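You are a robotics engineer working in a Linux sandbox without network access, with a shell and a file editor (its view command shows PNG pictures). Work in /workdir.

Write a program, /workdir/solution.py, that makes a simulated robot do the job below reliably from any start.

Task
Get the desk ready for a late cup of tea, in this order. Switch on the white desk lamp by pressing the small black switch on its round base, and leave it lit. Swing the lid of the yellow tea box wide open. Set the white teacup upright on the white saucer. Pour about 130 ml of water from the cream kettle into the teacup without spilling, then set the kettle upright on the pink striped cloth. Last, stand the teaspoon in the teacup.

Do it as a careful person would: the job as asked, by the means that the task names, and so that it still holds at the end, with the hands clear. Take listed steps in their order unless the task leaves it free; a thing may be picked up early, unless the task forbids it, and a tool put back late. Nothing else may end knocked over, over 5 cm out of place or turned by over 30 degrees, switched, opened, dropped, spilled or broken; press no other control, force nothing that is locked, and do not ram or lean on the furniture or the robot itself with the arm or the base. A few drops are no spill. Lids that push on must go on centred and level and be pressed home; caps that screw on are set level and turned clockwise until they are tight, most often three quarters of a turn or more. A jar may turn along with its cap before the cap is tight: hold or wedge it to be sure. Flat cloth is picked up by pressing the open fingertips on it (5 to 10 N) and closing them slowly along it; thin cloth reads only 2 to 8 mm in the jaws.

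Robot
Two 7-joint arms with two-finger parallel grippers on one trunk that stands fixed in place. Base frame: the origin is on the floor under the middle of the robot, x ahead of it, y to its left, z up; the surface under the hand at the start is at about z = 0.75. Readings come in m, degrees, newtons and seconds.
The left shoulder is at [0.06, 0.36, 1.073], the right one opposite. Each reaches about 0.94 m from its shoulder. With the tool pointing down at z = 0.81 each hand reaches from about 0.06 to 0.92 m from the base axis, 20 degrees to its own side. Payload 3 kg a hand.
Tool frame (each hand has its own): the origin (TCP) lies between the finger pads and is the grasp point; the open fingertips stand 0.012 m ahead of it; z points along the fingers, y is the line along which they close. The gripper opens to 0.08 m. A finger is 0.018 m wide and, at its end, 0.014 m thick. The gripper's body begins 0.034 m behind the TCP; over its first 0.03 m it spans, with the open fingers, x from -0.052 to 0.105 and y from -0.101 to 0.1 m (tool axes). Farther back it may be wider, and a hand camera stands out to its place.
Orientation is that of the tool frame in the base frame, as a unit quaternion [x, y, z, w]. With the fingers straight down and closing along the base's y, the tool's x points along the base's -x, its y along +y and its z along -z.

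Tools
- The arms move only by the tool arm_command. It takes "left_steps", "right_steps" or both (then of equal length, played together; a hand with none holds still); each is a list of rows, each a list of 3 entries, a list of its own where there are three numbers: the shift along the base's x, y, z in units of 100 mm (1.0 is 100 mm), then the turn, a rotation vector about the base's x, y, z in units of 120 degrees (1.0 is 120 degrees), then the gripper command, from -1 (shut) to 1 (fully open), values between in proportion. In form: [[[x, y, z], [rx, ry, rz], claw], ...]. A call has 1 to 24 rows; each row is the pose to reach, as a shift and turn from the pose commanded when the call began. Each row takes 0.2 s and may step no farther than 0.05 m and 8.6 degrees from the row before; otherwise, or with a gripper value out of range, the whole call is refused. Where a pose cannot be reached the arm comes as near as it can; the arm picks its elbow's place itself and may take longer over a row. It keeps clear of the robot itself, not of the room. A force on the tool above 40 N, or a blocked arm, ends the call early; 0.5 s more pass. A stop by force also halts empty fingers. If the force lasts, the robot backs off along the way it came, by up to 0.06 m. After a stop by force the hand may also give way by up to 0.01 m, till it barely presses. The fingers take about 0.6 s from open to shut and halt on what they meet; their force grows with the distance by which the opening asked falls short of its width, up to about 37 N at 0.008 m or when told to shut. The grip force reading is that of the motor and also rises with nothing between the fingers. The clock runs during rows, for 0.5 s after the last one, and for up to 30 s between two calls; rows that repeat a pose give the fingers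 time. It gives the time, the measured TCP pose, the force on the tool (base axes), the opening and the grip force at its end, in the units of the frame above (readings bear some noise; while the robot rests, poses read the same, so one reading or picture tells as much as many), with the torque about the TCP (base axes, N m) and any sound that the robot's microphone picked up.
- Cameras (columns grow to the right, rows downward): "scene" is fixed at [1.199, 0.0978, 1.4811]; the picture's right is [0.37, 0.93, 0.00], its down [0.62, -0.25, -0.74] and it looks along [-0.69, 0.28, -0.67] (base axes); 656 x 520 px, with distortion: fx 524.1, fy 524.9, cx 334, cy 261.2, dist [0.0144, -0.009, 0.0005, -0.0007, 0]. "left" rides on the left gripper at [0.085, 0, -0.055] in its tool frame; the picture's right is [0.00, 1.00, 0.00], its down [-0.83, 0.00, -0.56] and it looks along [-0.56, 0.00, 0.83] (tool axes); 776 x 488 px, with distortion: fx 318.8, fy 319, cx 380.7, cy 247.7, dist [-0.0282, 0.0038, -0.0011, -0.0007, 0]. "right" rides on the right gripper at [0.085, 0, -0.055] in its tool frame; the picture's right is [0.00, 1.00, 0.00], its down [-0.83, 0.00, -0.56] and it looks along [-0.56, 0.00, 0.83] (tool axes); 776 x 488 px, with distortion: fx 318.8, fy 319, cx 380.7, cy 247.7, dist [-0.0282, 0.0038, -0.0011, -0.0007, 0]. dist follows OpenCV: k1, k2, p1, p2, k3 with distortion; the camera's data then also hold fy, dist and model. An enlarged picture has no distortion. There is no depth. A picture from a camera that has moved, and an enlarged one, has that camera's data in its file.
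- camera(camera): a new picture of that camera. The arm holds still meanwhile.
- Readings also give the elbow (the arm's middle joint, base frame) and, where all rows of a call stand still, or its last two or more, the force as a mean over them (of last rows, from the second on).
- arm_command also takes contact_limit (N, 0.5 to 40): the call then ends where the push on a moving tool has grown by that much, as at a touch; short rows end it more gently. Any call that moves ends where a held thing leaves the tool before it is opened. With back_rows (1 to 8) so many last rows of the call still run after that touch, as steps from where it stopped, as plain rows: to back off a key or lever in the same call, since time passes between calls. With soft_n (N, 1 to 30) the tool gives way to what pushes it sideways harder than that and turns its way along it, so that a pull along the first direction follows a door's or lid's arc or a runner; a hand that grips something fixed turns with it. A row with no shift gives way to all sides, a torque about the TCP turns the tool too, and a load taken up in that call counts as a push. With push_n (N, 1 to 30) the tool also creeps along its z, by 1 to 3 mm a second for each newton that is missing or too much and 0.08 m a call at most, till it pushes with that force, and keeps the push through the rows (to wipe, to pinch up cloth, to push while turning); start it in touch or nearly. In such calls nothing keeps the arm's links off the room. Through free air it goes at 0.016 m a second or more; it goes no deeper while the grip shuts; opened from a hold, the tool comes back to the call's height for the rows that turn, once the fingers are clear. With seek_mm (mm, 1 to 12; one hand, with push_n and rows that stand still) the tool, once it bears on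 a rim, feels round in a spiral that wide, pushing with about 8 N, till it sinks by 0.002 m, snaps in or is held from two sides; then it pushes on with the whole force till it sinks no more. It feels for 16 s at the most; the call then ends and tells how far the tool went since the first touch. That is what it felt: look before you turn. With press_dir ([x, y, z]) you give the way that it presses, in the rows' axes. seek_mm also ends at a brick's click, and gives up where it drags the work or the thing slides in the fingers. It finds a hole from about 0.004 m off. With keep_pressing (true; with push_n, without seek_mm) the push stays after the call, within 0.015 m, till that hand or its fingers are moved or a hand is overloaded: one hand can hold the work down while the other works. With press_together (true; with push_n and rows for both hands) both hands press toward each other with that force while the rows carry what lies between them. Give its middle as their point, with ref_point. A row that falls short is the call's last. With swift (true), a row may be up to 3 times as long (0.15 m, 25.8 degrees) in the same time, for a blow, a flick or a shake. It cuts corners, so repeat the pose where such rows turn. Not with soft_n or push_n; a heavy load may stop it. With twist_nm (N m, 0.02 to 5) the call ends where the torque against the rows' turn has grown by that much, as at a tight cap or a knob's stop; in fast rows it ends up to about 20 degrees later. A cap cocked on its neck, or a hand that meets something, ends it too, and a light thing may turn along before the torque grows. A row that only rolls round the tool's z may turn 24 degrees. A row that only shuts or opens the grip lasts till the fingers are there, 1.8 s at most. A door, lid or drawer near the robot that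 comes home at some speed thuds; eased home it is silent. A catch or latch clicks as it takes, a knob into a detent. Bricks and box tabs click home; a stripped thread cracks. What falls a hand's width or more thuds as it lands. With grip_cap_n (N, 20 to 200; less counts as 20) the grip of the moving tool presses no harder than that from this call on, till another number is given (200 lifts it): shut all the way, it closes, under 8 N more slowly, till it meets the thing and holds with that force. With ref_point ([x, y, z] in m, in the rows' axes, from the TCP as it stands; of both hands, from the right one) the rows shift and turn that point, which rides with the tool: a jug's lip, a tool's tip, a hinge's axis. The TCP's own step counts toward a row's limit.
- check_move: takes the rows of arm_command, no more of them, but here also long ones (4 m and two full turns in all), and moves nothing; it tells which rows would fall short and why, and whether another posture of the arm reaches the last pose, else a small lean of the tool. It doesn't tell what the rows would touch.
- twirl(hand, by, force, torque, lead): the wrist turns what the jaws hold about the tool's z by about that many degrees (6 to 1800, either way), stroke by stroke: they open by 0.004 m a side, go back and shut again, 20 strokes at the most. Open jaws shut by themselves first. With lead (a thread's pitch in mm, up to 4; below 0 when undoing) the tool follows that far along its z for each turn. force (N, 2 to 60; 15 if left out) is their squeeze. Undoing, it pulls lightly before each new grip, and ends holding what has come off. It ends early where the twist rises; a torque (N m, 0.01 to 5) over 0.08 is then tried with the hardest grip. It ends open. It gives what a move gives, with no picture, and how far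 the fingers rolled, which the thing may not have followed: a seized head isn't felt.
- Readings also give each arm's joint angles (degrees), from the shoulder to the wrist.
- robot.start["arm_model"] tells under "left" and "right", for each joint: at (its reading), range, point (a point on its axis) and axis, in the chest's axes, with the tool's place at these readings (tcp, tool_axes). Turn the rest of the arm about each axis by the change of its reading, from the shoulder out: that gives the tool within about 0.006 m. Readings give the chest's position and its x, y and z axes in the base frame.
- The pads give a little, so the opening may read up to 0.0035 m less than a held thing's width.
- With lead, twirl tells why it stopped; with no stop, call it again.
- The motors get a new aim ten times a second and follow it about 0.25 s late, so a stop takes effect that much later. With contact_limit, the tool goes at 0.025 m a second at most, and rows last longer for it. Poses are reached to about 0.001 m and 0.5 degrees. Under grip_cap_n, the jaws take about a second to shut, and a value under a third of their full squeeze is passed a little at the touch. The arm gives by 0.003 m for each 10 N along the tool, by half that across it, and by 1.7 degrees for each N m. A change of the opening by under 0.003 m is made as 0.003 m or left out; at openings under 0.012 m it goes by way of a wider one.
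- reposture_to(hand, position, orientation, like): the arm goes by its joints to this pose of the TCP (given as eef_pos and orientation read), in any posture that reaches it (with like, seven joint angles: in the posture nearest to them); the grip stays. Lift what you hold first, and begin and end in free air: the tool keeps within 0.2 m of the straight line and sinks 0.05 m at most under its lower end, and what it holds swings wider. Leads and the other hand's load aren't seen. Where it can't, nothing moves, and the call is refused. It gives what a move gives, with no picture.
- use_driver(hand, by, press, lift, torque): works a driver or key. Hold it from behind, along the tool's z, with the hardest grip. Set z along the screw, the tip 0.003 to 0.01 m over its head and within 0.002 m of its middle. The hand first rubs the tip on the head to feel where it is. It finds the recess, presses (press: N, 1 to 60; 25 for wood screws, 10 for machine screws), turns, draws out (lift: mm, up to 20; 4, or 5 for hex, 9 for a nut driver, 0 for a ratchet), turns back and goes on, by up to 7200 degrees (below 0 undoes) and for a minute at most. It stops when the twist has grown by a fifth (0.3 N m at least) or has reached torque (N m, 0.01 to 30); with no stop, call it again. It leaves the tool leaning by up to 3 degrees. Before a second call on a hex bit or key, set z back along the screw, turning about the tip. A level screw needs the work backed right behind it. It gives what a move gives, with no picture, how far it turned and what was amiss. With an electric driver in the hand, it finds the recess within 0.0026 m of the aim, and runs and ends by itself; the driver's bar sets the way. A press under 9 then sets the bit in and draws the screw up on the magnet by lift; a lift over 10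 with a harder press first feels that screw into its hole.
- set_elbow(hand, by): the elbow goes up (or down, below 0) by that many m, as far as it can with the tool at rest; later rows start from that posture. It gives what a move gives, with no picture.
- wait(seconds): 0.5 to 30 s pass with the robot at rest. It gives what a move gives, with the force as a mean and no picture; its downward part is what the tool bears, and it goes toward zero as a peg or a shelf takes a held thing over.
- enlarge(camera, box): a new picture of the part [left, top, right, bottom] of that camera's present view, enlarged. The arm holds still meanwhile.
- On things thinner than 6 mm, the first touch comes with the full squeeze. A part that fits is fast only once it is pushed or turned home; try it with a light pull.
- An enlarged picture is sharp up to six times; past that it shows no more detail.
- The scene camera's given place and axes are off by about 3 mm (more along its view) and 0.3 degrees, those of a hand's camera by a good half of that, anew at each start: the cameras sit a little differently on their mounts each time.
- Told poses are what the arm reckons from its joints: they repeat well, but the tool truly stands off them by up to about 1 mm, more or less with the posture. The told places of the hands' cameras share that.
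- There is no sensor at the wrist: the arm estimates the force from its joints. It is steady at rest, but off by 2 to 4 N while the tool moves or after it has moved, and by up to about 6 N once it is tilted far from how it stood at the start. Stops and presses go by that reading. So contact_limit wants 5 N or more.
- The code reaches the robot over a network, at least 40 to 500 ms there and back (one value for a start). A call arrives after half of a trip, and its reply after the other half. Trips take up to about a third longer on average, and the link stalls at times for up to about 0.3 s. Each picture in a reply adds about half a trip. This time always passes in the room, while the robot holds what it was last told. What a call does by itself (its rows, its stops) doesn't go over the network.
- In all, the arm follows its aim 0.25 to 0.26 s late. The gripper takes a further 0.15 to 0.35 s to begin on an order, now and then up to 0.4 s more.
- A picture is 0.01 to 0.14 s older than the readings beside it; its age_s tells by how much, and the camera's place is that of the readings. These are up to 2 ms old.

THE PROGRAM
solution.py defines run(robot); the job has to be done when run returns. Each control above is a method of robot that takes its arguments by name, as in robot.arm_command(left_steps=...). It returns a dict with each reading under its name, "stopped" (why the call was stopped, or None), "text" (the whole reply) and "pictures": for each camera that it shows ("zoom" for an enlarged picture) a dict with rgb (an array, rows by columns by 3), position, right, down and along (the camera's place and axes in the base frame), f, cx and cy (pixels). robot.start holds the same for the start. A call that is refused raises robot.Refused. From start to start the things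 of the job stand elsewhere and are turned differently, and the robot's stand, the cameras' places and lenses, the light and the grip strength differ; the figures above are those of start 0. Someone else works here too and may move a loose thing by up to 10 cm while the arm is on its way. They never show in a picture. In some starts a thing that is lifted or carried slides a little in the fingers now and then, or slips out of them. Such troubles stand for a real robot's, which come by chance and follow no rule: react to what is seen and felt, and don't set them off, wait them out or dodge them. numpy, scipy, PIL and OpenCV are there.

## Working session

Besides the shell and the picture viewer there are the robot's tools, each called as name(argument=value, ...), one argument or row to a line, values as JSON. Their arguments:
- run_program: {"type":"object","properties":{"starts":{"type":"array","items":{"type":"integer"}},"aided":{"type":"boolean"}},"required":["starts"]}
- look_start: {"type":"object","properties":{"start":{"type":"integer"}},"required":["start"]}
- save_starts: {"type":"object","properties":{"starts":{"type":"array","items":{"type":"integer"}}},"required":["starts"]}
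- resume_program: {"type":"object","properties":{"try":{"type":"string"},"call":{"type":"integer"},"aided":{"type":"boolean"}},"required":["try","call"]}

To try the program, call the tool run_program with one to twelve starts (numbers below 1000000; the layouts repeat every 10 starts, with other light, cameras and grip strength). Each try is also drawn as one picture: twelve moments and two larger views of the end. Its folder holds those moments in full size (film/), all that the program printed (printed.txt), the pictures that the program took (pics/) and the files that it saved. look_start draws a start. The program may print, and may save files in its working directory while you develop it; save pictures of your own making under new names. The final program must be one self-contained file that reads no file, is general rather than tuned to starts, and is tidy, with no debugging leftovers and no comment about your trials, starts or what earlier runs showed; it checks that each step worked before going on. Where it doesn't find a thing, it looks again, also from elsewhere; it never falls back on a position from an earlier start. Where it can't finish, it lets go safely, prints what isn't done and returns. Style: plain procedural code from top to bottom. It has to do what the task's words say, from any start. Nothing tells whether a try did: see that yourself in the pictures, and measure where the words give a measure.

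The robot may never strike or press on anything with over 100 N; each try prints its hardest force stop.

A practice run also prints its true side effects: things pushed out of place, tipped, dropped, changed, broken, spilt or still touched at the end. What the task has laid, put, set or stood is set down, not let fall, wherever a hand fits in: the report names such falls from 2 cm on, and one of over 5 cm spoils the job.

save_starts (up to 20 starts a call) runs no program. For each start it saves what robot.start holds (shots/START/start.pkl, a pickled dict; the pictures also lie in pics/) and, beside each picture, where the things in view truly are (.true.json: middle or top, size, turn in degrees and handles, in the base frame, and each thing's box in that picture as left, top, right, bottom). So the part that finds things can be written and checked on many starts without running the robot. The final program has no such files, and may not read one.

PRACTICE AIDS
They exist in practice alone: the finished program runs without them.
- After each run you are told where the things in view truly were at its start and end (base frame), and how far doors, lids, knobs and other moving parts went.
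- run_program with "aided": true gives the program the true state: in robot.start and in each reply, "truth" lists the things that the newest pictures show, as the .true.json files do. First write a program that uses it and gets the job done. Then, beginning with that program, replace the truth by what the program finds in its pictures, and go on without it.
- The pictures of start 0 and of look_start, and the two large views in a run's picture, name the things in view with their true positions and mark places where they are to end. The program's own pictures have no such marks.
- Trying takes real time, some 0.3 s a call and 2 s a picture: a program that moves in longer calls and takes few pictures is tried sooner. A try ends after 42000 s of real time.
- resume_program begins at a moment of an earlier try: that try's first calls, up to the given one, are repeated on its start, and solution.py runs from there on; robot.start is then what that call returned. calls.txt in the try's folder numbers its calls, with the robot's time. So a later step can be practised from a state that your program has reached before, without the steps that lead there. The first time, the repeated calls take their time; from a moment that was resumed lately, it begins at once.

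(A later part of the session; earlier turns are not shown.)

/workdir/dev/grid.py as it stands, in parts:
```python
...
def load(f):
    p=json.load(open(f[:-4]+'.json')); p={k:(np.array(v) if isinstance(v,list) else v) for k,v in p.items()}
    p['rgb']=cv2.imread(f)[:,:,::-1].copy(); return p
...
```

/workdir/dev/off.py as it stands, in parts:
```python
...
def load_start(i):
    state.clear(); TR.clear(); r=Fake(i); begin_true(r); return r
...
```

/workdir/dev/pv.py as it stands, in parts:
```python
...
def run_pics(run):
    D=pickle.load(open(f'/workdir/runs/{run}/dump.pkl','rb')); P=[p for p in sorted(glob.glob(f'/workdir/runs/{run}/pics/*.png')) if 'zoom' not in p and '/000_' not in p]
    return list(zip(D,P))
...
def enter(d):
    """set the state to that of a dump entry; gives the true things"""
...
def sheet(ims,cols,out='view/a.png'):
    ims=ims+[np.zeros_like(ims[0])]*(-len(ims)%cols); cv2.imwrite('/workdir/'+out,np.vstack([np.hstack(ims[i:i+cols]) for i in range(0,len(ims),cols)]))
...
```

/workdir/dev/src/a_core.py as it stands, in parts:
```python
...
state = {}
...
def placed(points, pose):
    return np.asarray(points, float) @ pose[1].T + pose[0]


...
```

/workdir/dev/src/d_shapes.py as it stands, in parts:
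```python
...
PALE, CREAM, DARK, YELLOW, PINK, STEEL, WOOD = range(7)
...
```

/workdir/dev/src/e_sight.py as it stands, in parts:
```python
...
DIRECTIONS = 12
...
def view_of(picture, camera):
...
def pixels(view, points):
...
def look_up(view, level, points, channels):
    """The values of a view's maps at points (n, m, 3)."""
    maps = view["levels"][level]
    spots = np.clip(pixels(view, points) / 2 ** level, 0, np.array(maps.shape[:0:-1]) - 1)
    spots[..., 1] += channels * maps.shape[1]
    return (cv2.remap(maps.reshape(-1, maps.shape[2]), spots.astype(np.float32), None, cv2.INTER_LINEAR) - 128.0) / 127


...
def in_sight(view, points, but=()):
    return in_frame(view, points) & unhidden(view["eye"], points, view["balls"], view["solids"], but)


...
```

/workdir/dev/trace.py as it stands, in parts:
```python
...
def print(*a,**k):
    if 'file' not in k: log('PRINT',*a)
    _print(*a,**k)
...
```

```bash
cd /workdir && cat dev/src/p_pour.py; cat dev/drag.py dev/dry.py dev/trace.py dev/exp.sh dev/build.sh; ls runs/043_start60 runs/043_start60/pics | head -80
```

```text
# ---------------------------------------------------------------- pouring

WATER = 130
# The inside of the cup: heights over its foot, and radii.
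INSIDE = np.array([(4, 16), (7, 22), (10, 26.5), (20, 33.2), (30, 37), (45, 39.2), (62, 40.5)]) / 1000
HEIGHTS = np.arange(0.004, 0.06, 0.0005)
# The water line shows this much higher on the wall than the water's mean level.
MENISCUS = 0.002


def millilitres(line):
    heights = np.linspace(INSIDE[0, 0], max(line - MENISCUS, INSIDE[0, 0] + 0.001), 60)
    return 1e6 * np.pi * np.mean(np.interp(heights, *INSIDE.T) ** 2) * (heights[-1] - heights[0])


def far_wall(eye, cup):
    """Points, by height and direction, on the cup's inside across from the eye, and which of them show over the rim."""
    across = np.array([heading(bearing(cup - eye) + turn) for turn in np.linspace(-1.2, 1.2, 30)])
    wall = cup + HEIGHTS[:, None, None] * UP + np.interp(HEIGHTS, *INSIDE.T)[:, None, None] * across
    rays = eye - wall
    at_rim = wall + rays * ((cup[2] + INSIDE[-1, 0] - wall[..., 2]) / rays[..., 2])[..., None]
    return wall, within(cup, 0.039)(at_rim) | (HEIGHTS > 0.05)[:, None]


def screened(eye, hand, track, kettles):
    """How much of the cup's far wall the arm in these postures and the kettle in these poses hide from the eye."""
    centres, radii = arm_balls(hand, track, load=np.zeros((0, 4)))
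    balls = np.column_stack([centres.reshape(-1, 3), np.tile(radii, len(track))])
    wall = far_wall(eye, state["things"]["cup"][0])[0][45::16, ::2].reshape(-1, 3)
    return 1 - unhidden(eye, wall, balls, [(SHAPES["kettle"], pose) for pose in kettles], but=("cup", "kettle")).mean()


def frame_cup(camera):
    """The part of the camera's picture that shows the cup, or None if the cup is not to be seen under the spout."""
    cup = state["things"]["cup"]
    box = box_round(look(camera), placed(np.vstack([ring(0.06, height, 12) for height in (0, 0.08)]), cup))
    try:
        return box if within(cup[0], 0.014)(watch_cup(camera, box, cup)[0][0]) else None
    except (Failed, state["robot"].Refused):
        return None


def post_watcher(hand, plan):
    """Find a camera that sees into the cup past the pouring kettle: the scene's, or else the free hand's.

    Gives the camera and the part of its picture that is to be watched.
    """
    free, cup = other_hand(hand), state["things"]["cup"][0]
    track = follow(hand, posture(hand)[None], [[pose_of(hand), *plan["tip"], plan["back"][0]]])[0][0, ::-3]
    centres, radii = arm_balls(hand, track)

    def hidden(eye):
        return screened(eye, hand, track[:3], [plan["tip stops"][-2], plan["back stops"][0]])

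    def cost(eye):
        return 2 * hidden(eye) + np.linalg.norm(eye - cup) + abs(unit(eye - cup)[2] - 0.75)

    box = frame_cup("scene") if hidden(state["scene eye"]) < 0.25 else None
    if box:
        return "scene", box
    eyes = [cup + distance * (np.cos(rise) * heading(turn) + np.sin(rise) * UP)
            for distance, rise, turn in product((0.3, 0.42, 0.54, 0.66), np.radians([40, 52, 63]), np.radians(range(0, 360, 20)))]
    eyes = [eye for eye in eyes if np.linalg.norm(eye - state[free]["points"][0]) < 0.85 and hidden(eye) < 0.35]
    tried = []
    for post in lookouts(free, sorted(eyes, key=cost)[:60], cup + 0.04 * UP, cost)[:30] if eyes else ():
        own_centres, own_radii = arm_balls(free, post["first"][None])
        if (len(tried) < 4 and ball_gap(own_centres, own_radii, centres, radii).min() > 0.03
                and not any(within(place, 0.1)(post["pose"][0]) for place in tried)):
            tried.append(post["pose"][0])
            if find_route(free, post["first"]):
                travel(free, post["first"])
                box = frame_cup(free)
                if box:
                    return free, box
    go_home(free)
    box = frame_cup("scene") if hidden(state["scene eye"]) < 0.6 else None
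    if not box:
        raise Failed("no camera sees into the cup")
    return "scene", box


def watch_cup(camera, box, cup):
    """Where an enlarged picture shows the cup, and how much water. The wall looks bluer below the water line."""
    view = enlarged(camera, box)
    for shift in (0.001, 0.004, 0.008, 0.012):
        sighting = settled([view], "cup", cup, shift, 0.03)
        if sighting["match"] > 0.5:
            break
    else:
        raise Failed("the cup is not to be seen under the spout")
    cup = sighting["poses"][0]
    wall, shown = far_wall(view["eye"], cup[0])
    shown &= in_sight(view, wall.reshape(-1, 3), but=("cup",)).reshape(shown.shape)
    warm = cv2.remap(view["tones"], pixels(view, wall).astype(np.float32), None, cv2.INTER_LINEAR) @ [0, 1, -1]
    shown = shown[6:] & shown[:-6]
    steps = (np.clip(warm[6:] - warm[:-6], -0.15, 0.15) * shown).sum(axis=1) / np.maximum(shown.sum(axis=1), 8)
    if steps.max() < 0.035:
        return cup, 0.0
    weights = np.maximum(steps - 0.4 * steps.max(), 0) * (np.abs(np.arange(len(steps)) - steps.argmax()) < 12)
    return cup, millilitres(np.average(HEIGHTS[3:-3], weights=weights))


def tip_kettle(hand, axes, clearance, rest=0):
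    """Turn the tool to these axes, and keep the spout over the cup however the kettle now sits in the fingers."""
    kettle = joined((np.zeros(3), axes), inverse(state[hand]["grip"]))
    wanted = pouring(yaw_of(kettle), np.arctan2(kettle[1][2, 0], kettle[1][2, 2]), clearance)
    move(hand, (placed(SPOUT, wanted) - placed(SPOUT, kettle), axes), step=0.025, angle=0.11, rest=rest)


def pour(hand, plan, camera, box):
    """Tip the kettle little by little while the camera watches the water rise, then top up if need be."""
    yaw, clearance, grip, cup = yaw_of(plan["over stops"][-1]), plan["clearance"], state[hand]["grip"], state["things"]["cup"]
    cup, amount = watch_cup(camera, box, cup)

    def tip(degrees, rest=0):
        tip_kettle(hand, pouring(yaw, np.radians(degrees), clearance)[1] @ grip[1], clearance, rest)

    tilt = 53.0
    for _ in range(3):
        if amount > WATER - 12:
            break
        times, amounts = [], []
        try:
            while True:
                tip(tilt)
                times.append(state["readings"]["clock"])
                cup, seen = watch_cup(camera, box, cup)
                amount = seen or amount
                amounts.append(amount)
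                period = np.median(np.diff(times)) if len(times) > 1 else 2
                flow = max(0, np.polyfit(np.subtract(times, times[0])[-3:], amounts[-3:], 1)[0]) if len(times) > 2 else 4
                lacking = WATER - amount - flow * 0.7 * period
                if lacking < 1 + flow * period / 2:
                    break
                if len(times) % 4 == 2 and lacking > 40:
                    check_hold(hand)
                if not amount:
                    tilt += np.interp(tilt, [58, 66], [3, 1])
                elif seen:
                    tilt += np.clip(0.13 * (np.clip(lacking / 4, 4.5, 12) - flow), 0, 1)
                if tilt > 92 or len(times) > 70:
                    raise Failed("too little water comes out of the kettle")
        finally:
            tip(max(tilt - 12, np.degrees(CARRY_TILT)), rest=6)
        cup, seen = watch_cup(camera, box, cup)
        amount = seen or amount
    if amount < WATER - 20:
        raise Failed(f"the cup holds {amount:.0f} ml only")
    state["poured"] = amount
# spoon step only, drag forced once
del STEPS[3:5]; del STEPS[:2]
_g=plan_spoon_grasp; FIRST=[1]
def plan_spoon_grasp(*a):
    if FIRST and not a: FIRST.pop(); return []
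    return _g(*a)
wrapped('drag_spoon',lambda r,p: log('  dragged',p[0]['shift'].round(3),TR['teaspoon']),before=lambda p: log('  drag from',TR['teaspoon']['centre'],TR['teaspoon']['yaw']))
def pour(hand,plan,camera,box):
    yaw,clearance,grip,cup=yaw_of(plan["over stops"][-1]),plan["clearance"],state[hand]["grip"],state["things"]["cup"]
    for t in (50,55):
        tip_kettle(hand,pouring(yaw,np.radians(t),clearance)[1]@grip[1],clearance)
        c,a=watch_cup(camera,box,cup); log('  dry',a,(1000*(c[0]-true_things()['cup'][0])).round())
    state['poured']=130
# ---- dev only: logging against the truth
import pickle,sys,os
T0=time.time(); DUMP=[]
def log(*a):
    with open('log.txt','a') as f: print('[%.0f/%.0f]'%(state['readings']['clock'],time.time()-T0),*a,file=f)
FULL={'cup':'teacup','kettle':'kettle','spoon':'teaspoon'}
def snapshot(cam,tag):
    DUMP.append(dict(cam=cam,tag=tag,truth=dict(TR),lid=state['lid open'],things=dict(state['things']),
        arms={h:dict(q=posture(h),pose=pose_of(h),width=float(reading(h,'width')),holds=state[h]['holds'],grip=state[h].get('grip'),mount=state[h]['mount']) for h in HANDS}))
    pickle.dump(DUMP,open('dump.pkl','wb'))
def look(camera):
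    r=note(state['robot'].camera(camera=camera)); f=sys._getframe(1)
    snapshot(camera,(f.f_back if f.f_code.co_name[0]=='<' else f).f_code.co_name+' '+str(f.f_locals.get('name','')))
    return view_of(r['pictures'][camera],camera)
def off(name):
    T=true_things()
    if name not in T or name not in state['things']: return np.zeros(3)
    p,t=state['things'][name],T[name]
    return np.r_[1000*(p[0]-t[0])[:2],np.degrees(wrap(yaw_of(p)-yaw_of(t)))*(name not in('saucer','cloth'))].round().astype(int)
def wrapped(name,after=None,before=None):
    f=globals()[name]
    def g(*a,**k):
        if before: before(*a,**k)
        r=f(*a,**k)
        if after: after(r,*a,**k)
        return r
    globals()[name]=g
LAST={}
wrapped('likeliest',lambda r,*a: LAST.update(r))
def _loc(r,views,name,thorough):
    e=off(name)
    if (thorough and not r) or np.hypot(*e[:2])>10 or abs(e[2])>20: log('   locate',name,'thorough' if thorough else '',r,e,'m %.2f s %.2f'%(LAST.get('match',0),LAST.get('seen',0)))
wrapped('locate',_loc)
wrapped('look_closely',lambda r,name,hand: log('  close',name,'' if r else 'MISS',off(name),'m %.2f s %.2f'%(LAST['match'],LAST['seen'])))
def _load(r,hand):
    n=state[hand]['holds']; p=held_pose(hand); t=TR.get(FULL[n])
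    if t:
        e=np.r_[1000*(placed({'cup':[0.013,0,0.031],'kettle':[0.031,0,0.098],'spoon':[0,0,0.007]}[n],p)-t['centre']),np.degrees(np.arccos(p[1][2,2].clip(-1,1)))-t['tilt']].round().astype(int)
        if n!='spoon' and (not r or abs(e).max()>4): log('  load',n,'' if r else 'SLIPPED',e,'w %.4f'%reading(hand,'width'))
wrapped('check_hold',_load)
wrapped('seek',lambda r,name: log('  SEEK',name,r))
wrapped('best',lambda p,plans,what: log('  plan',what,p['hand'],'ease %.2f cost %.2f'%(p['ease'],p['cost']),*(['nudge %.0f'%np.degrees(yaw_of(p['nudge']))] if 'nudge' in p else []),*(['clear',p['clearance']] if 'clearance' in p else [])))
wrapped('lid_angle',lambda r,hand: log('  lid %.0f'%np.degrees(r),TR.get('tea box lid',{}).get('now')))
wrapped('spoon_stands',lambda r,*a: log('  spoon stands',r,TR.get('teaspoon',{}).get('tilt')))
wrapped('post_watcher',lambda r,hand,plan: log('  watcher',r[0],'dist %.2f el %.0f'%tuple(f(d) for d in [(placed(CAMERA_PLACE,pose_of(r[0])) if r[0] in HANDS else state['scene eye'])-state['things']['cup'][0]] for f in (np.linalg.norm,lambda d:np.degrees(np.arcsin(unit(d)[2])))),'cup',off('cup'),'scene shift',(1000*(np.array(state['scene eyes'] or [state['scene eye']])-state['scene eye']))[:,:2].round().astype(int).tolist()))
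wrapped('frame_cup',lambda r,camera: r or log('  NO FRAME',camera))
wrapped('grasp',lambda r,name,*a: log('  grasped',name,'w %.4f'%reading(r[0]['hand'],'width')))
def _play(s,hand,poses,**o):
    extra=[l for l in state['readings']['text'].split('\n') if not l.startswith(('left_','right_','chest','clock','stops so','hardest')) and 'joints allow' not in l]
    if extra: log('     ',sys._getframe(3).f_code.co_name,[e[:46] for e in extra],'F',reading(hand,'force'),'off',(1000*(pose_of(hand)[0]-poses[-1][0])).round(),*([np.degrees(posture(hand)).round()] if 'blocked' in str(s) else []))
wrapped('play',_play)
_print=print
def print(*a,**k):
    if 'file' not in k: log('PRINT',*a)
    _print(*a,**k)
def _step(words,work):
    def g(): log(words.upper()); work()
    return g
STEPS=[(w,d,_step(w,f)) for w,d,f in STEPS]
WATCH=[]; TILT=[0]
wrapped('tip_kettle',lambda r,hand,axes,clearance,rest=0: TILT.__setitem__(0,np.degrees(np.arccos(held_pose(hand)[1][2,2]))))
def _watch(r,camera,box,cup):
    WATCH.append(dict(t=state['readings']['clock'],tilt=TILT[0],true_tilt=TR['kettle'].get('tilt'),ml=r[1],cup=r[0],camera=camera,truth={k:TR[k] for k in ('kettle','teacup')})); pickle.dump(WATCH,open('watch.pkl','wb'))
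wrapped('watch_cup',_watch)
def _poured(r,*a): log('  POUR',' '.join('%.0f:%.1f/%.0f'%(w['t']-WATCH[0]['t'],w['tilt'],w['ml']) for w in WATCH))
wrapped('pour',_poured)
_run=run
def run(robot):
    _run(robot)
    try:
        c=true_things()['cup']; v=look('scene'); q=pixels(v,placed(np.vstack([ring(0.11,h,12) for h in (0,0.06)]),c))
        robot.enlarge(camera='scene',box=[int(x) for x in (*q.min(0),*q.max(0))])
        q=pixels(v,placed(np.vstack([ring(0.06,h,12) for h in (0,0.08)]),c)); log('FINAL ml %.0f'%watch_cup('scene',[int(x) for x in (*q.min(0),*q.max(0))],c)[1])
    except Exception as e: log('final look failed',e)
wrapped('magnified',lambda r,views,name,s: log('   zoom',(1000*(r['pose'][0]-true_things().get(name,UNMOVED)[0])[:2]).round(),'%.2f -> %.2f s %.2f'%(s['match'],r['match'],r['seen'])))
#!/bin/bash
# exp.sh extra.py.. : solution.py = sources + dev logging + extras
cd /workdir; cat dev/src/[a-z]_*.py dev/truth.py dev/trace.py "$@" > solution.py; python3 -m py_compile solution.py
#!/bin/bash
cd /workdir; cat dev/src/[a-z]_*.py > solution.py; python3 -m py_compile solution.py
runs/043_start60:
calls.txt
dump.pkl
film
film.png
log.txt
pics
printed.txt
solution.py
watch.pkl

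runs/043_start60/pics:
000_left.json
000_left.png
000_right.json
000_right.png
000_scene.json
000_scene.png
006_scene.json
006_scene.png
007_left.json
007_left.png
008_right.json
008_right.png
013_left.json
013_left.png
016_left.json
016_left.png
021_left.json
021_left.png
022_scene.json
022_scene.png
023_left.json
023_left.png
024_right.json
024_right.png
027_left.json
027_left.png
029_left.json
029_left.png
032_left.json
032_left.png
033_left.json
033_left.png
039_left.json
039_left.png
041_left.json
041_left.png
045_scene.json
045_scene.png
046_left.json
046_left.png
047_right.json
047_right.png
048_zoom.json
048_zoom.png
049_zoom.json
049_zoom.png
051_zoom.json
051_zoom.png
052_zoom.json
052_zoom.png
053_zoom.json
053_zoom.png
054_zoom.json
054_zoom.png
055_zoom.json
055_zoom.png
056_zoom.json
056_zoom.png
061_left.json
061_left.png
068_left.json
068_left.png
071_scene.json
071_scene.png
072_left.json
072_left.png
073_right.json
073_right.png
```

```bash
cd /workdir && cat runs/043_start60/log.txt | cut -c1-220 | tail -70; python3 - <<'E'
import pickle
D=pickle.load(open('runs/043_start60/dump.pkl','rb'))
for i,d in enumerate(D): print(i,d['cam'],d['tag'],d['truth']['teaspoon']['centre'],end=' | ')
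E
```

```text
[69/129]   plan carry the cup to the saucer left ease 1.00 cost 0.24
[79/142]   load cup  [-5  1 -1 -2] w 0.0047
[82/150]   close saucer  [1 1 0] m 0.97 s 0.62
[89/157]       lower ['stopped in row 11 (left hand): the force on th'] F [ 0.4 -0.8  0.9] off [ 0. -0.  7.]
[94/162]   close saucer  [1 1 0] m 0.91 s 0.64
[94/165]   close cup  [1 1 4] m 1.10 s 0.94
[102/175] STAND THE SPOON IN THE CUP
[102/184]    zoom [ 4. -0.] 0.50 -> 0.73 s 2.00
[102/186]    zoom [ 4. -1.] 0.49 -> 0.72 s 2.00
[102/188]    zoom [-215.   31.] 0.11 -> 0.06 s 2.00
[102/190]    zoom [-418.  208.] 0.13 -> 0.15 s 2.00
[102/194]   drag from [0.778, 0.176, 0.757] 59.0
[102/194]   plan get at the spoon left ease 1.00 cost 0.08
[122/204]   close spoon  [1 1 0] m 1.20 s 0.98
[130/209]       drag_spoon ['stopped in row 13 (left hand): the force on th'] F [ 1.2 -0.6  2.1] off [ 0.  0. 12.]
[136/216]   close spoon  [0 0 0] m 1.10 s 0.97
[142/235]    zoom [4. 0.] 0.60 -> 0.85 s 2.00
[142/237]    zoom [4. 0.] 0.60 -> 0.85 s 2.00
[142/240]    zoom [-210.   68.] 0.12 -> 0.07 s 2.00
[142/242]    zoom [-416.  246.] 0.13 -> 0.16 s 2.00
[142/242]   dragged [-0.006 -0.034  0.   ] {'name': 'teaspoon', 'centre': [0.773, 0.142, 0.757], 'size': [0.14, 0.029, 0.014], 'yaw': 59.0, 'tilt': 5, 'foot_top_z': [0.749, 0.765], 'handles': [[0.763, 0.125, 0.757]]}
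[142/247]   plan get at the spoon left ease 1.00 cost 0.37 nudge 0
[166/261]   close spoon  [1 0 0] m 1.00 s 1.00
[169/264]   close spoon  [1 0 0] m 1.26 s 1.00
[173/267]       grasp ['stopped in row 9 (left hand): the force on the'] F [1.7 0.7 1.6] off [-0. -3. 20.]
[178/270] PRINT Trouble while trying to stand the spoon in the cup: the fingers missed the spoon.
[191/285] STAND THE SPOON IN THE CUP
[191/293]    zoom [4. 0.] 0.57 -> 0.85 s 2.00
[191/295]    zoom [4. 0.] 0.57 -> 0.82 s 2.00
[191/297]    zoom [-211.   66.] 0.12 -> 0.06 s 2.00
[191/299]    zoom [-412.  242.] 0.13 -> 0.13 s 2.00
[191/307]    zoom [4. 0.] 0.57 -> 0.84 s 2.00
[191/310]    zoom [4. 0.] 0.57 -> 0.83 s 2.00
[191/312]    zoom [-212.   67.] 0.12 -> 0.06 s 2.00
[191/315]    zoom [-416.  246.] 0.14 -> 0.17 s 2.00
[191/322]   plan get at the spoon left ease 1.00 cost 0.42 nudge 0
[224/336]   close spoon  [0 0 0] m 0.98 s 1.00
[226/339]   close spoon  [0 0 0] m 1.20 s 1.00
[230/342]       grasp ['stopped in row 9 (left hand): the force on the'] F [ 2.1 -2.   1.2] off [-2. -3. 20.]
[235/346] PRINT Trouble while trying to stand the spoon in the cup: the fingers missed the spoon.
[246/358] STAND THE SPOON IN THE CUP
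[246/365]    zoom [4. 0.] 0.59 -> 0.86 s 2.00
[246/367]    zoom [4. 0.] 0.59 -> 0.86 s 2.00
[246/369]    zoom [-413.  243.] 0.14 -> 0.13 s 2.00
[246/371]    zoom [-220.   85.] 0.10 -> 0.08 s 2.00
[246/379]    zoom [4. 0.] 0.59 -> 0.87 s 2.00
[246/381]    zoom [4. 0.] 0.58 -> 0.86 s 2.00
[246/383]    zoom [-412.  242.] 0.14 -> 0.13 s 2.00
[246/385]    zoom [-221.   89.] 0.10 -> 0.08 s 1.99
[246/393]   plan get at the spoon left ease 1.00 cost 0.48 nudge 0
[278/406]   close spoon  [0 0 0] m 0.97 s 1.00
[281/411]   close spoon  [-1 -2  0] m 1.08 s 0.95
[284/415]       grasp ['stopped in row 8 (left hand): the force on the'] F [ 0.8 -0.9  4.9] off [ 1.  1. 20.]
[289/420] PRINT Trouble while trying to stand the spoon in the cup: the fingers missed the spoon.
[299/435] STAND THE SPOON IN THE CUP
[299/444]    zoom [4. 0.] 0.59 -> 0.87 s 2.00
[299/446]    zoom [4. 0.] 0.59 -> 0.86 s 2.00
[299/449]    zoom [-417.  247.] 0.15 -> 0.18 s 2.00
[299/451]    zoom [-243.  111.] 0.07 -> 0.07 s 2.00
[299/459]    zoom [4. 0.] 0.59 -> 0.88 s 2.00
[299/462]    zoom [4. 0.] 0.59 -> 0.89 s 2.00
[299/464]    zoom [-416.  246.] 0.14 -> 0.16 s 2.00
[299/467]    zoom [-243.  111.] 0.07 -> 0.06 s 2.00
[299/475]   plan get at the spoon left ease 1.00 cost 0.46 nudge 0
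[330/491]   close spoon  [1 0 1] m 0.94 s 0.99
[333/496]   close spoon  [ 1 -1  1] m 0.95 s 0.99
[337/500]       grasp ['stopped in row 9 (left hand): the force on the'] F [ 0.2 -0.3  1.9] off [-2. -5. 19.]
[342/505] PRINT Trouble while trying to stand the spoon in the cup: the fingers missed the spoon.
[352/520] PRINT Not done: stand the spoon in the cup.
[352/525] FINAL ml 0
0 scene survey  [0.778, 0.176, 0.757] | 1 left survey  [0.778, 0.176, 0.757] | 2 right survey  [0.778, 0.176, 0.757] | 3 left look_closely cup [0.778, 0.176, 0.757] | 4 left look_closely cup [0.778, 0.176, 0.757] | 5 left look_at_load  [0.778, 0.176, 0.757] | 6 scene survey  [0.778, 0.176, 0.757] | 7 left survey  [0.778, 0.176, 0.757] | 8 right survey  [0.778, 0.176, 0.757] | 9 left look_at_load  [0.778, 0.176, 0.757] | 10 left look_at_load  [0.778, 0.176, 0.757] | 11 left look_at_load  [0.778, 0.176, 0.757] | 12 left look_closely saucer [0.778, 0.176, 0.757] | 13 left look_closely saucer [0.778, 0.176, 0.757] | 14 left look_closely cup [0.778, 0.176, 0.757] | 15 scene survey  [0.778, 0.176, 0.757] | 16 left survey  [0.778, 0.176, 0.757] | 17 right survey  [0.778, 0.176, 0.757] | 18 left look_closely spoon [0.778, 0.176, 0.757] | 19 left look_closely spoon [0.773, 0.142, 0.757] | 20 scene survey  [0.773, 0.142, 0.757] | 21 left survey  [0.773, 0.142, 0.757] | 22 right survey  [0.773, 0.142, 0.757] | 23 left look_closely spoon [0.773, 0.142, 0.757] | 24 left look_closely spoon [0.773, 0.142, 0.757] | 25 scene survey  [0.773, 0.142, 0.757] | 26 left survey  [0.773, 0.142, 0.757] | 27 right survey  [0.773, 0.142, 0.757] | 28 left look_closely spoon [0.773, 0.142, 0.757] | 29 left look_closely spoon [0.773, 0.142, 0.757] | 30 scene survey  [0.773, 0.142, 0.757] | 31 left survey  [0.773, 0.142, 0.757] |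 32 right survey  [0.773, 0.142, 0.757] | 33 left look_closely spoon [0.773, 0.142, 0.757] | 34 left look_closely spoon [0.773, 0.142, 0.757] | 35 scene survey  [0.773, 0.142, 0.757] | 36 left survey  [0.773, 0.142, 0.757] | 37 right survey  [0.773, 0.142, 0.757] | 38 left look_closely spoon [0.773, 0.142, 0.757] | 39 left look_closely spoon [0.773, 0.142, 0.757] | 40 scene survey  [0.773, 0.142, 0.757] | 41 left survey  [0.773, 0.142, 0.757] | 42 right survey  [0.773, 0.142, 0.757] | 43 scene run  [0.773, 0.142, 0.757] | 
```

```bash
cd /workdir && cat dev/src/e_sight.py
```

```text
# ---------------------------------------------------------------- matching shapes to pictures

# A view is a picture with its camera's data, the robot's bulk at that moment and maps, at several
# scales, of where the picture has edges of each direction and each of the colours (-1 to 1, in bytes).
DIRECTIONS = 12
LEVELS = 5


def tones_of(rgb, blur=0.8):
    red, green, blue = cv2.split(np.log(cv2.GaussianBlur(rgb.astype(np.float32), (0, 0), blur) + 12))
    return np.dstack([(red + green + blue) / 3, red - green, np.maximum(blue - green, -1.3)])


def edge_maps(tones):
    slopes = np.array([cv2.Sobel(tones, cv2.CV_32F, *order) for order in ((1, 0), (0, 1))]) * np.float32([1, 1.5, 1.2]) / 8
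    dx, dy = np.take_along_axis(slopes, (slopes ** 2).sum(axis=0).argmax(axis=2)[None, ..., None], axis=3)[..., 0]
    steep = np.hypot(dx, dy)
    thin = cv2.Canny(np.int16(dx * 5000), np.int16(dy * 5000), 35, 70, L2gradient=True) > 0
    off = wrap(2 * (np.arctan2(dx, -dy)[thin] - np.arange(DIRECTIONS)[:, None] * np.pi / DIRECTIONS)) / 2
    maps = np.zeros((DIRECTIONS, *steep.shape), np.float32)
    maps[:, thin] = (steep / (steep + 0.035))[thin] * np.clip(1.3 - np.abs(off) / 0.3, 0, 1)
    return maps


def view_of(picture, camera):
    tones = tones_of(picture["rgb"])
    edges, levels = edge_maps(tones), []
    hues = tones @ COLOUR_AXES
    colours = [1 / (1 + (((hues - np.float32(middle)) / np.float32(spread)) ** 2).sum(axis=2) ** 2) for middle, spread in COLOURS]
    for level in range(LEVELS):
        lines = [(cv2.GaussianBlur(edge, (0, 0), 1) - cv2.GaussianBlur(edge, (0, 0), 3)) * 4.5 * 2 ** level for edge in edges]
        levels.append(np.array([np.uint8(128.5 + 127 * np.clip(values, -1, 1)) for values in lines + colours]))
        edges, colours = ([cv2.pyrDown(values) for values in group] for group in (edges, colours))
    view = {"eye": np.array(picture["position"]), "axes": np.column_stack([picture[key] for key in ("right", "down", "along")]),
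            "focal": np.array([picture["f"], picture.get("fy") or picture["f"]]), "middle": np.array([picture["cx"], picture["cy"]]),
            "dist": (0,) * 5 if picture.get("dist") is None else picture["dist"], "size": np.array(tones.shape[1::-1]),
            "camera": camera, "tones": tones, "levels": levels, "balls": np.zeros((0, 4)), "solids": []}
    if camera == "scene":
        view["eye"] = np.median(state["scene eyes"] or [view["eye"]], axis=0)
    for hand in HANDS:
        width = reading(hand, "width")
        centres, radii = arm_balls(hand, posture(hand)[None], width, np.zeros((0, 4)))
        view["balls"] = np.vstack([view["balls"], np.column_stack([centres[0], radii])[:len(ARM_BALLS) if hand == camera else None]])
        if hand == camera:
            view["tool"] = tool = joined((view["eye"], view["axes"]), inverse((CAMERA_PLACE, CAMERA_AXES)))
            view["eye"] = placed(CAMERA_PLACE + state[hand]["mount"], tool)
            view["solids"] = [(PALM, tool)] + [(FINGER, joined(tool, (np.array([0, side * width / 2, 0]), np.diag([side, side, 1.0]))))
                                               for side in (-1, 1)]
    return view


def pixels(view, points):
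    local = (points - view["eye"]) @ view["axes"]
    depth = np.maximum(local[..., 2], 1e-3)
    x, y = np.clip(local[..., 0] / depth, -2, 2), np.clip(local[..., 1] / depth, -2, 2)
    k1, k2, p1, p2, k3 = view["dist"]
    r2 = x * x + y * y
    scale = 1 + r2 * (k1 + r2 * (k2 + r2 * k3))
    bent = np.stack([x * scale + 2 * p1 * x * y + p2 * (r2 + 2 * x * x), y * scale + p1 * (r2 + 2 * y * y) + 2 * p2 * x * y], axis=-1)
    return bent * view["focal"] + view["middle"]


def in_frame(view, points):
    spots = pixels(view, points)
    return ((spots > 3) & (spots < view["size"] - 4)).all(axis=-1)


def direction_of(steps):
    return np.round(np.arctan2(steps[..., 1], steps[..., 0]) * DIRECTIONS / np.pi).astype(int) % DIRECTIONS


def look_up(view, level, points, channels):
    """The values of a view's maps at points (n, m, 3)."""
    maps = view["levels"][level]
    spots = np.clip(pixels(view, points) / 2 ** level, 0, np.array(maps.shape[:0:-1]) - 1)
    spots[..., 1] += channels * maps.shape[1]
    return (cv2.remap(maps.reshape(-1, maps.shape[2]), spots.astype(np.float32), None, cv2.INTER_LINEAR) - 128.0) / 127


def behind(parts, eye, points, owners=-1, colours=None):
    """Which points the parts hide from the eye.

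    For the parts' own points, owners and colours tell what each lies on; where parts of one colour
    overlap, the points of the first count, whichever is in front.
    """
    hidden = np.zeros(len(points), bool)
    gaps = sight_gap(eye[None], points + 0.1 * unit(points - eye), np.array([piece["middle"] for piece in parts]),
                     np.array([piece["size"] for piece in parts]))[0]
    for number, piece in enumerate(parts):
        alike = np.zeros(len(points), bool) if colours is None else colours == piece["colour"]
        close = np.flatnonzero((gaps[:, number] < 0.001) & np.where(alike, number < owners, number != owners) & ~hidden)
        if len(close):
            normals, offsets = piece["planes"][:, :3], piece["planes"][:, 3] - 0.0003
            start, end = points[close] @ normals.T + offsets, normals @ eye + offsets
            crossing = start / (start - end + 1e-12)
            enters = np.maximum(np.where(end < start, crossing, -1).max(axis=1), -1.0 * alike[close])
            hidden[close] = enters < np.where(end < start, 1, crossing).min(axis=1)
    return hidden


def unhidden(eye, points, balls, solids=(), but=()):
    """Which points are hidden from the eye neither by the balls and solids nor by a thing that is not named."""
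    if "lamp" in state["things"]:
        balls = np.vstack([balls, np.column_stack([placed(SHADE[:, :3], state["things"]["lamp"]), SHADE[:, 3]])])
    seen = sight_gap(eye[None], points, balls[:, :3], balls[:, 3]).min(axis=-1)[0] > 0
    things = [(SHAPES[name], pose) for name, pose in whereabouts().items() if name not in but and name in ("kettle", "cup", "box")]
    for parts, pose in [*solids, *things]:
        seen[seen] = ~behind(parts, placed(eye, inverse(pose)), placed(points[seen], inverse(pose)))
    return seen


def in_sight(view, points, but=()):
    return in_frame(view, points) & unhidden(view["eye"], points, view["balls"], view["solids"], but)


def spread_over(sizes, count):
    """Evenly spaced samples of pieces of these sizes: the piece of each, and how far into it that lies."""
    ends = np.cumsum(sizes)
    at = (np.arange(count) + 0.5) / count * ends[-1]
    which = np.searchsorted(ends, at)
    return which, (ends[which] - at) / sizes[which]


def outline(name, eye, count=450):
    """What an eye sees of a thing, in its own frame: points, the edges' tangents and the faces' colours (-1 on edges)."""
    parts, edges, faces = SHAPES[name], [], []
    for number, piece in enumerate(parts):
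        facing = piece["planes"] @ np.r_[eye, 1]
        shown = (facing[piece["faces"]] > 0).sum(axis=1)
        ends = piece["edges"][((shown == 1) | ((shown == 2) & piece["sharp"])) & (piece["colour"] != WOOD)]
        edges.append((ends, np.linalg.norm(ends[:, 1] - ends[:, 0], axis=1) * piece["stress"], np.full(len(ends), number)))
        if piece["colour"] is not None:
            corners = piece["triangles"][facing > 0]
            area = np.linalg.norm(np.cross(corners[:, 1] - corners[:, 0], corners[:, 2] - corners[:, 0]), axis=1)
            area *= facing[facing > 0] / np.linalg.norm(eye - corners[:, 0], axis=1) * piece["stress"] ** 1.5
            faces.append((corners, area, np.full(len(area), number)))
    ends, lengths, edge_owners = (np.concatenate(column) for column in zip(*edges))
    corners, areas, face_owners = (np.concatenate(column) for column in zip(*faces))
    edge, along = spread_over(lengths, int(count / (1 + LOOKS[name]["tint"])))
    face, depth = spread_over(areas, count - len(edge))
    a, b = np.sqrt(depth)[:, None], (np.arange(len(face)) * 0.618 % 1)[:, None]
    points = np.vstack([ends[edge, 0] + along[:, None] * (ends[edge, 1] - ends[edge, 0]),
                        (1 - a) * corners[face, 0] + a * ((1 - b) * corners[face, 1] + b * corners[face, 2])])
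    tangents = np.vstack([unit(ends[edge, 1] - ends[edge, 0]), np.zeros((len(face), 3))])
    colours = np.r_[np.full(len(edge), -1), [parts[number]["colour"] for number in face_owners[face]]]
    seen = ~behind(parts, eye, points, np.r_[edge_owners[edge], face_owners[face]], colours)
    return points[seen], tangents[seen], colours[seen]


def expected(view, name, pose, count=450):
    """Points of the thing, in its own frame, that the view should show, their maps and the share of it that they make."""
    points, tangents, colours = outline(name, placed(view["eye"], inverse(pose)), count)
    there = placed(points, pose)
    steps = pixels(view, there + 0.001 * tangents @ pose[1].T) - pixels(view, there)
    channels = np.where(colours < 0, direction_of(steps), DIRECTIONS + colours)
    seen = in_sight(view, there, but=name.split())
    return points[seen], channels[seen], seen.sum() / max(1, len(seen))


def level_for(view, place, distance):
    """The scale of maps at which this distance, at that place, is a pixel or so."""
    reach = max(0.1, np.linalg.norm(place - view["eye"]))
    return int(np.clip(np.round(np.log2(distance * view["focal"][0] / reach)), 0, LEVELS - 1))


def varied(pose, changes, pivot):
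    """The pose shifted and turned by rows of six changes, which are given in a frame fixed to it, the pivot."""
    turns = Rotation.from_rotvec(changes[:, 3:] @ pivot[1].T).as_matrix()
    return placed(placed(changes[:, :3], pivot) - turns @ pivot[0], pose), pose[1] @ turns


def fit(views, name, pose, spread, pivot=UNMOVED, rounds=9, tries=160):
    """The pose, within about spread of the given one, at which the thing matches the views best."""
    middle, cloud = np.zeros(6), np.diag(spread)
    for number in range(rounds):
        if number % 4 == 0:
            samples = [expected(view, name, tuple(x[0] for x in varied(pose, middle[None], pivot))) for view in views]
        changes = middle + state["random"].normal(size=(tries, len(cloud))) @ cloud
        places, axes = varied(pose, changes, pivot)
        scores = -0.004 * ((changes / np.maximum(spread, 1e-9)) ** 2).sum(axis=1)
        for view, (points, channels, share) in zip(views, samples):
            if len(points) > 8:
                there = points @ np.swapaxes(axes, 1, 2) + places[:, None]
                wander = np.median(pixels(view, there[:20]).std(axis=0).max(axis=1))
                level = int(np.clip(np.round(np.log2(0.4 * wander + 1e-6)), 0, LEVELS - 1))
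                scores += look_up(view, level, there, channels).mean(axis=1) * np.sqrt(share)
        elite = changes[np.argsort(-scores)[:tries // 8]]
        middle = np.average(elite, axis=0, weights=np.log((len(elite) + 1) / np.arange(1, len(elite) + 1)))
        cloud = np.linalg.qr(np.vstack([(elite - middle) / np.sqrt(len(elite)), 0.35 * cloud]), mode="r")
    return tuple(x[0] for x in varied(pose, middle[None], pivot))


def likeness(view, name, pose, slack=0.001, count=450):
    """How well the view shows the thing at this pose.

    Gives the match (about 1 for the thing itself, under 0.5 for anything else), the share of the
    thing that is in sight, and the sum of the evidence that it is there.
    """
    points, channels, share = expected(view, name, pose, count)
    edges = channels < DIRECTIONS
    if min(edges.sum(), (~edges).sum()) < 0.012 * count:
        return np.zeros(3)
    values = look_up(view, level_for(view, pose[0], slack), placed(points, pose)[None], channels)[0]
    beside = channels == DIRECTIONS + WOOD
    colours = [values[channels == k].mean() for k in set(channels[~edges & ~beside]) if (channels == k).sum() > 0.01 * count] or [0]
    colour = np.prod(colours) ** (1 / len(colours))
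    match = values[edges].mean() / LOOKS[name]["edges"] * np.clip((colour - 0.35) / (LOOKS[name]["colours"] - 0.35), 0, 1)
    for side in (beside & (points[:, 1] > 0), beside & (points[:, 1] < 0)):
        if side.any():
            match *= np.interp(values[side].mean(), [0.1, 0.4, 0.8], [0, 0.85, 1])
    return np.array([match, share, (values - np.where(edges, 0.12, 0.55)).sum() / count])


def seeds(views, name, allowed, foot):
    """The places on the desk where the views come nearest to showing the top of the thing."""
    height, period, cell, margin = LOOKS[name]["top"], LOOKS[name]["period"], 0.004, 36
    plane = np.stack(np.meshgrid(np.arange(0, 1.25, cell), np.arange(-0.95, 0.95, cell), DESK + foot + height, indexing="ij"), axis=-1)[:, :, 0]
    maps = np.zeros((DIRECTIONS + len(COLOURS), *plane.shape[:2]), np.float32)
    total = np.full(plane.shape[:2], 0.3, np.float32)
    for view in views:
        seen = in_frame(view, plane) & (unit(view["eye"] - plane)[..., 2] > 0.35)
        if not seen.any():
            continue
        cells = plane[seen]
        level = level_for(view, cells[np.argsort(np.linalg.norm(cells - view["eye"], axis=1))[len(cells) // 4]], cell)
        spots = pixels(view, cells)
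        along_x, along_y = (pixels(view, cells + 0.001 * axis) - spots for axis in np.eye(3)[:2])
        columns, rows = np.minimum(np.round(spots / 2 ** level), (view["size"] - 1) // 2 ** level).astype(int).T
        weights = sharpness(view, cells) ** 2
        values = (view["levels"][level][:, rows, columns] - np.float32(128)) * np.float32(weights / 127)
        total[seen] += weights
        for number, (x, y, _) in enumerate(heading(k * np.pi / DIRECTIONS) for k in range(DIRECTIONS)):
            maps[number][seen] += values[direction_of(x * along_x + y * along_y), np.arange(len(cells))]
        maps[DIRECTIONS:, seen] += values[DIRECTIONS:]
    maps /= total
    points, tangents, colours = outline(name, 5 * UP, 240 if period else 600)
    top = np.abs(points[:, 2] - height) < 0.012
    yaws, scores = np.radians(np.arange(0, period or 1, 7.5)), []
    for turn in (spin(UP, yaw) for yaw in yaws):
        channels = np.where(colours < 0, direction_of(tangents @ turn.T), DIRECTIONS + colours)[top]
        offsets = margin + np.round(points[top] @ turn.T / cell).astype(int)
        scores.append(sum(maps[k, i:i - 2 * margin, j:j - 2 * margin] for k, (i, j, _) in zip(channels, offsets)))
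    score, which = np.max(scores, axis=0), np.argmax(scores, axis=0)
    places = plane[margin:-margin, margin:-margin]
    peaks = (score == cv2.dilate(score, np.ones((11, 11)))) & (score > 0) & allowed(places)
    order = np.argsort(-score[peaks])[:LOOKS[name]["seeds"]]
    return [standing(place, yaw, foot) for place, yaw in zip(places[peaks][order], yaws[which[peaks]][order])]


def flat(shift, turn):
    return np.array([shift, shift, 0.001, 0, 0, turn])


def sharpness(view, place):
    """How much a view counts at a place: 1 where a pixel covers less than 2 mm of the desk."""
    ray = view["eye"] - place
    return np.minimum(1, 0.002 * view["focal"][0] * np.sqrt(np.maximum(0.1, unit(ray)[..., 2])) / np.linalg.norm(ray, axis=-1))


def judged(views, name, poses):
    """One pose from the poses that fit the single views, its match, and how much of the thing was seen."""
    match, share, evidence = np.array([likeness(view, name, pose) for view, pose in zip(views, poses)]).T
    weights = share * [sharpness(view, pose[0]) ** 2 for view, pose in zip(views, poses)] + 1e-6
    trust = weights * (np.maximum(match, 0) ** 3 + 1e-6) / [
        (0.25 + (view["camera"] == "scene") * 0.5 + np.linalg.norm(view["eye"] - pose[0])) ** 2 for view, pose in zip(views, poses)]
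    place, ahead = (np.average(values, axis=0, weights=trust) for values in ([p[0] for p in poses], [p[1][:, 0] for p in poses]))
    return {"pose": standing(place, bearing(ahead)), "poses": poses, "match": np.average(match, weights=weights), "seen": weights.sum(),
            "evidence": (evidence * weights / np.maximum(share, 1e-3)).sum()}


def settled(views, name, guess, shift, turn):
    """Fit the thing to each view by itself, since the cameras disagree a little."""
    poses = [fit([view], name, guess, flat(shift, turn), rounds=6, tries=120) for view in views]
    return judged(views, name, [fit([view], name, pose, flat(0.002, turn / 3), rounds=7, tries=100) for view, pose in zip(views, poses)])


def turned_best(views, name, sighting):
    """Sightings for the likeliest ways that the thing may be turned where it stands."""
    options = [[(pose[0], spin(UP, turn) @ pose[1]) for pose in sighting["poses"]]
               for turn in np.radians(np.arange(0, 360, LOOKS[name]["period"] % 360 or 7.5))]
    options.sort(key=lambda option: -sum(likeness(view, name, pose, 0.004, 300)[2] * sharpness(view, pose[0]) ** 2
                                         for view, pose in zip(views, option)))
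    return [judged(views, name, [fit([view], name, pose, flat(0.003, 0.06)) for view, pose in zip(views, option)]) for option in options[:3]]


def strongest(sightings):
    return sorted(sightings, key=lambda sighting: -sighting["evidence"] * np.clip(sighting["match"], 0, 1))


def search(views, name, allowed, height=0.0):
    """What looks most like the thing, best first, among the places that are allowed."""
    found = strongest([settled(views, name, seed, 0.007, 0.08 * bool(LOOKS[name]["period"])) for seed in seeds(views, name, allowed, height)])
    if name in ("kettle", "cup", "box", "lamp"):
        found = strongest([turned for sighting in found[:4 if name == "lamp" else 2] for turned in turned_best(views, name, sighting)])
    return found


def learn_mount(view):
    """Tell from where its own open fingers appear how far a hand's camera sits from its given place."""
    hand = view["camera"]
    bare = dict(view, solids=[], balls=np.zeros((1, 4)))
    fits = [fit([bare], "pads", view["tool"], np.r_[np.full(3, 0.0022), np.zeros(3)], rounds=12) for _ in range(3)]
    pads = max(fits, key=lambda pose: likeness(bare, "pads", pose, 1e-4)[0])
    if likeness(bare, "pads", pads, 1e-4)[0] > 0.6:
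        state[hand]["mount"] = state[hand]["mount"] - placed(pads[0], inverse(view["tool"]))


def whereabouts():
    return {**state["things"], **{state[hand]["holds"]: held_pose(hand) for hand in HANDS if state[hand]["holds"]}}
```

```bash
cd /workdir && cat > /tmp/t5.py <<'E'
exec(open('/workdir/dev/pv.py').read())
load_start(0)
R=run_pics('043_start60'); k=20
enter(R[k][0]); state['things']=dict(R[k+3][0]['things'])
state['views']=[view_of(load(p),d['cam']) for d,p in R[k:k+3]]; T=state['things']
pts=placed([[x, y, 0] for x in (-0.036, -0.012) for y in (-0.04,-0.033, -0.022, 0.022, 0.033,0.04)], T['spoon'])
for v in state['views']:
    print(v['camera'],in_sight(v,pts).astype(int),[look_up(v,l,pts[None],DIRECTIONS+WOOD)[0].round(2) for l in (0,1)])
ims=[]
for d,p in [R[20],R[21],R[22],R[23],R[24]]:
    enter(d); pic=load(p); v=view_of(pic,d['cam']); q=pixels(v,pts); c=q.mean(0); r=max(40,np.ptp(q,axis=0).max()); s=400/(2*r)
    M=np.array([[s,0,200-s*c[0]],[0,s,200-s*c[1]]]); im=cv2.warpAffine(pic['rgb'][:,:,::-1].copy(),M,(400,400),flags=cv2.INTER_CUBIC)
    for x in q*s+M[:,2]: cv2.circle(im,tuple(np.round(x).astype(int).tolist()),2,(0,0,255),-1)
    ims.append(im)
sheet(ims,3)
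E
python3 /tmp/t5.py; cat dev/src/c_things.py
```

```text
scene [1 1 1 1 1 1 1 1 1 1 1 1] [array([0.03, 0.1 , 0.28, 0.49, 0.87, 0.94, 0.05, 0.05, 0.21, 0.39, 0.69, 0.86]), array([0.06, 0.13, 0.28, 0.5 , 0.86, 0.93, 0.06, 0.05, 0.2 , 0.39, 0.68, 0.85])]
left [1 1 1 1 1 1 1 1 1 1 1 1] [array([0.37, 0.64, 0.57, 0.83, 0.83, 0.83, 0.53, 0.81, 0.58, 0.94, 0.93, 0.93]), array([0.39, 0.54, 0.54, 0.82, 0.83, 0.83, 0.5 , 0.62, 0.57, 0.93, 0.93, 0.93])]
right [1 1 1 1 1 1 1 1 1 1 1 1] [array([0.46, 0.8 , 0.97, 0.99, 1.  , 1.  , 0.06, 0.25, 0.81, 0.97, 0.99, 0.99]), array([0.5 , 0.7 , 0.93, 0.98, 1.  , 1.  , 0.11, 0.37, 0.76, 0.97, 0.99, 0.99])]


# ---------------------------------------------------------------- the things' bulk

# Each thing has its own frame: z up from its foot, x towards the handle, the spoon's bowl, the
# box's opening edge or the lamp's shade. Cylinders are given by their two ends and their radius.
BULK = {
    "kettle": [((0, 0, 0), (0, 0, 0.06), 0.079), ((0, 0, 0.06), (0, 0, 0.12), 0.074),
               ((0, 0, 0.12), (0, 0, 0.165), 0.069), ((0, 0, 0.165), (0, 0, 0.206), 0.064),
               ((-0.06, 0, 0.17), (-0.06, 0, 0.199), 0.022), ((-0.015, 0, 0.2), (-0.015, 0, 0.229), 0.014),
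               ((0.06, 0, 0.181), (0.125, 0, 0.181), 0.013), ((0.129, 0, 0.04), (0.124, 0, 0.18), 0.014),
               ((0.07, 0, 0.04), (0.125, 0, 0.05), 0.014), ((0.053, -0.092, 0.01), (0.053, -0.092, 0.028), 0.02)],
    "cup": [((0, 0, 0), (0, 0, 0.063), 0.044), ((0.056, 0, 0.01), (0.056, 0, 0.057), 0.014)],
    "saucer": [((0, 0, 0), (0, 0, 0.021), 0.076)],
    "box": [((0, y, 0), (0, y, 0.051), 0.039) for y in (-0.022, 0.022)],
    "lid": [((-0.045, y, 0.05), (-0.045, y, 0.112), 0.022) for y in (-0.03, 0, 0.03)],
    "lamp base": [((0, 0, 0), (0, 0, 0.02), 0.087)],
    "lamp": [((0, 0, 0), (0, 0, 0.06), 0.022), ((0, 0, 0.04), (-0.047, 0, 0.28), 0.026),
             ((-0.055, 0, 0.26), (0.18, 0, 0.41), 0.026), ((0.175, 0, 0.455), (0.2, 0, 0.38), 0.04),
             ((0.203, 0, 0.385), (0.226, 0, 0.32), 0.078)],
}
# Where the tall things may be as long as they have not been seen.
UNSEEN = {"kettle": (np.array([0.55, 0, DESK]), np.array([0.55, 0, DESK + 0.23]), 0.8),
          "lamp": (np.array([1.0, 0, DESK]), np.array([1.0, 0, DESK + 0.46]), 0.5)}
TRUNK = [(np.array([-0.05, 0, 0.6]), np.array([-0.05, 0, 1.9]), 0.06)]
# Balls that wrap a thing that is carried.
LOADS = {
    "kettle": np.array([[*p, 0.011] for p in ring(0.068, 0.01, 22)] + [[*p, 0.012] for p in ring(0.05, 0.19, 12)]
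                       + [[0, 0, 0.072, 0.073], [0, 0, 0.105, 0.07], [0, 0, 0.14, 0.066], [-0.068, 0, 0.188, 0.011],
                          [-0.015, 0, 0.216, 0.013], [0.053, -0.092, 0.02, 0.02], [0.1, 0, 0.04, 0.014]]
                       + [[0.127, 0, z, 0.015] for z in (0.05, 0.08, 0.11, 0.14, 0.17)]),
    "cup": np.array([[0, 0, 0.038, 0.04], [0.054, 0, 0.038, 0.016]] + [[*p, 0.008] for p in ring(0.037, 0.056, 10)]),
    "spoon": np.array([[x, 0, 0.006, 0.005] for x in (-0.066, -0.045, 0, 0.02)] + [[x, 0, 0.008, 0.011] for x in (0.04, 0.058)]),
}
# What the jaws read when they hold a thing, and how far they are opened to take it.
WIDTHS = {"kettle": (0.018, 0.028), "cup": (0.0005, 0.009), "spoon": (0.0003, 0.012)}
OPENINGS = {"kettle": 0.046, "cup": 0.03, "spoon": 0.03}

SWITCH = np.array([0.029, 0.0466, 0.023])
SHADE = np.array([[0.187, 0, 0.42, 0.05], [0.215, 0, 0.345, 0.08]])
HINGE = np.array([-0.03, 0, 0.05])
WELL = 0.006
SPOUT = np.array([-0.079, 0, 0.196])
TOE = np.array([-0.071, 0, 0])
SPOON_TIP = np.array([0.07, 0, 0.008])


def obstacles():
    """The cylinders, in the base frame, of all that stands about and is not in a hand."""
    things = dict(state["things"])
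    things["lamp base"] = things.get("lamp")
    things["lid"] = things.get("box") if state["lid open"] else None
    cylinders = {"trunk": TRUNK, **{name: [space] for name, space in UNSEEN.items() if name not in things}}
    for name, shape in BULK.items():
        if things.get(name) is not None and name not in (state["left"]["holds"], state["right"]["holds"]):
            cylinders[name] = [(*placed([foot, top], things[name]), radius) for foot, top, radius in shape]
    return cylinders


def load_of(name, grip):
    """The thing's balls in the tool frame; grip is the tool's pose in the thing's frame."""
    return np.column_stack([placed(LOADS[name][:, :3], inverse(grip)), LOADS[name][:, 3]])


def sight_gap(eyes, points, centres, radii):
    """How far the lines from the eyes to the points pass from the balls: (eyes, points, balls)."""
    rays = points[None] - eyes[:, None]
    lengths = np.linalg.norm(rays, axis=-1, keepdims=True)
    offsets = centres[None] - eyes[:, None]
    along = (rays / lengths) @ np.swapaxes(offsets, 1, 2)
    beyond = along - np.clip(along, 0, lengths)
    squares = (offsets ** 2).sum(axis=-1)[:, None] - along ** 2 + beyond ** 2
    return np.sqrt(np.maximum(squares, 0)) - radii
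```

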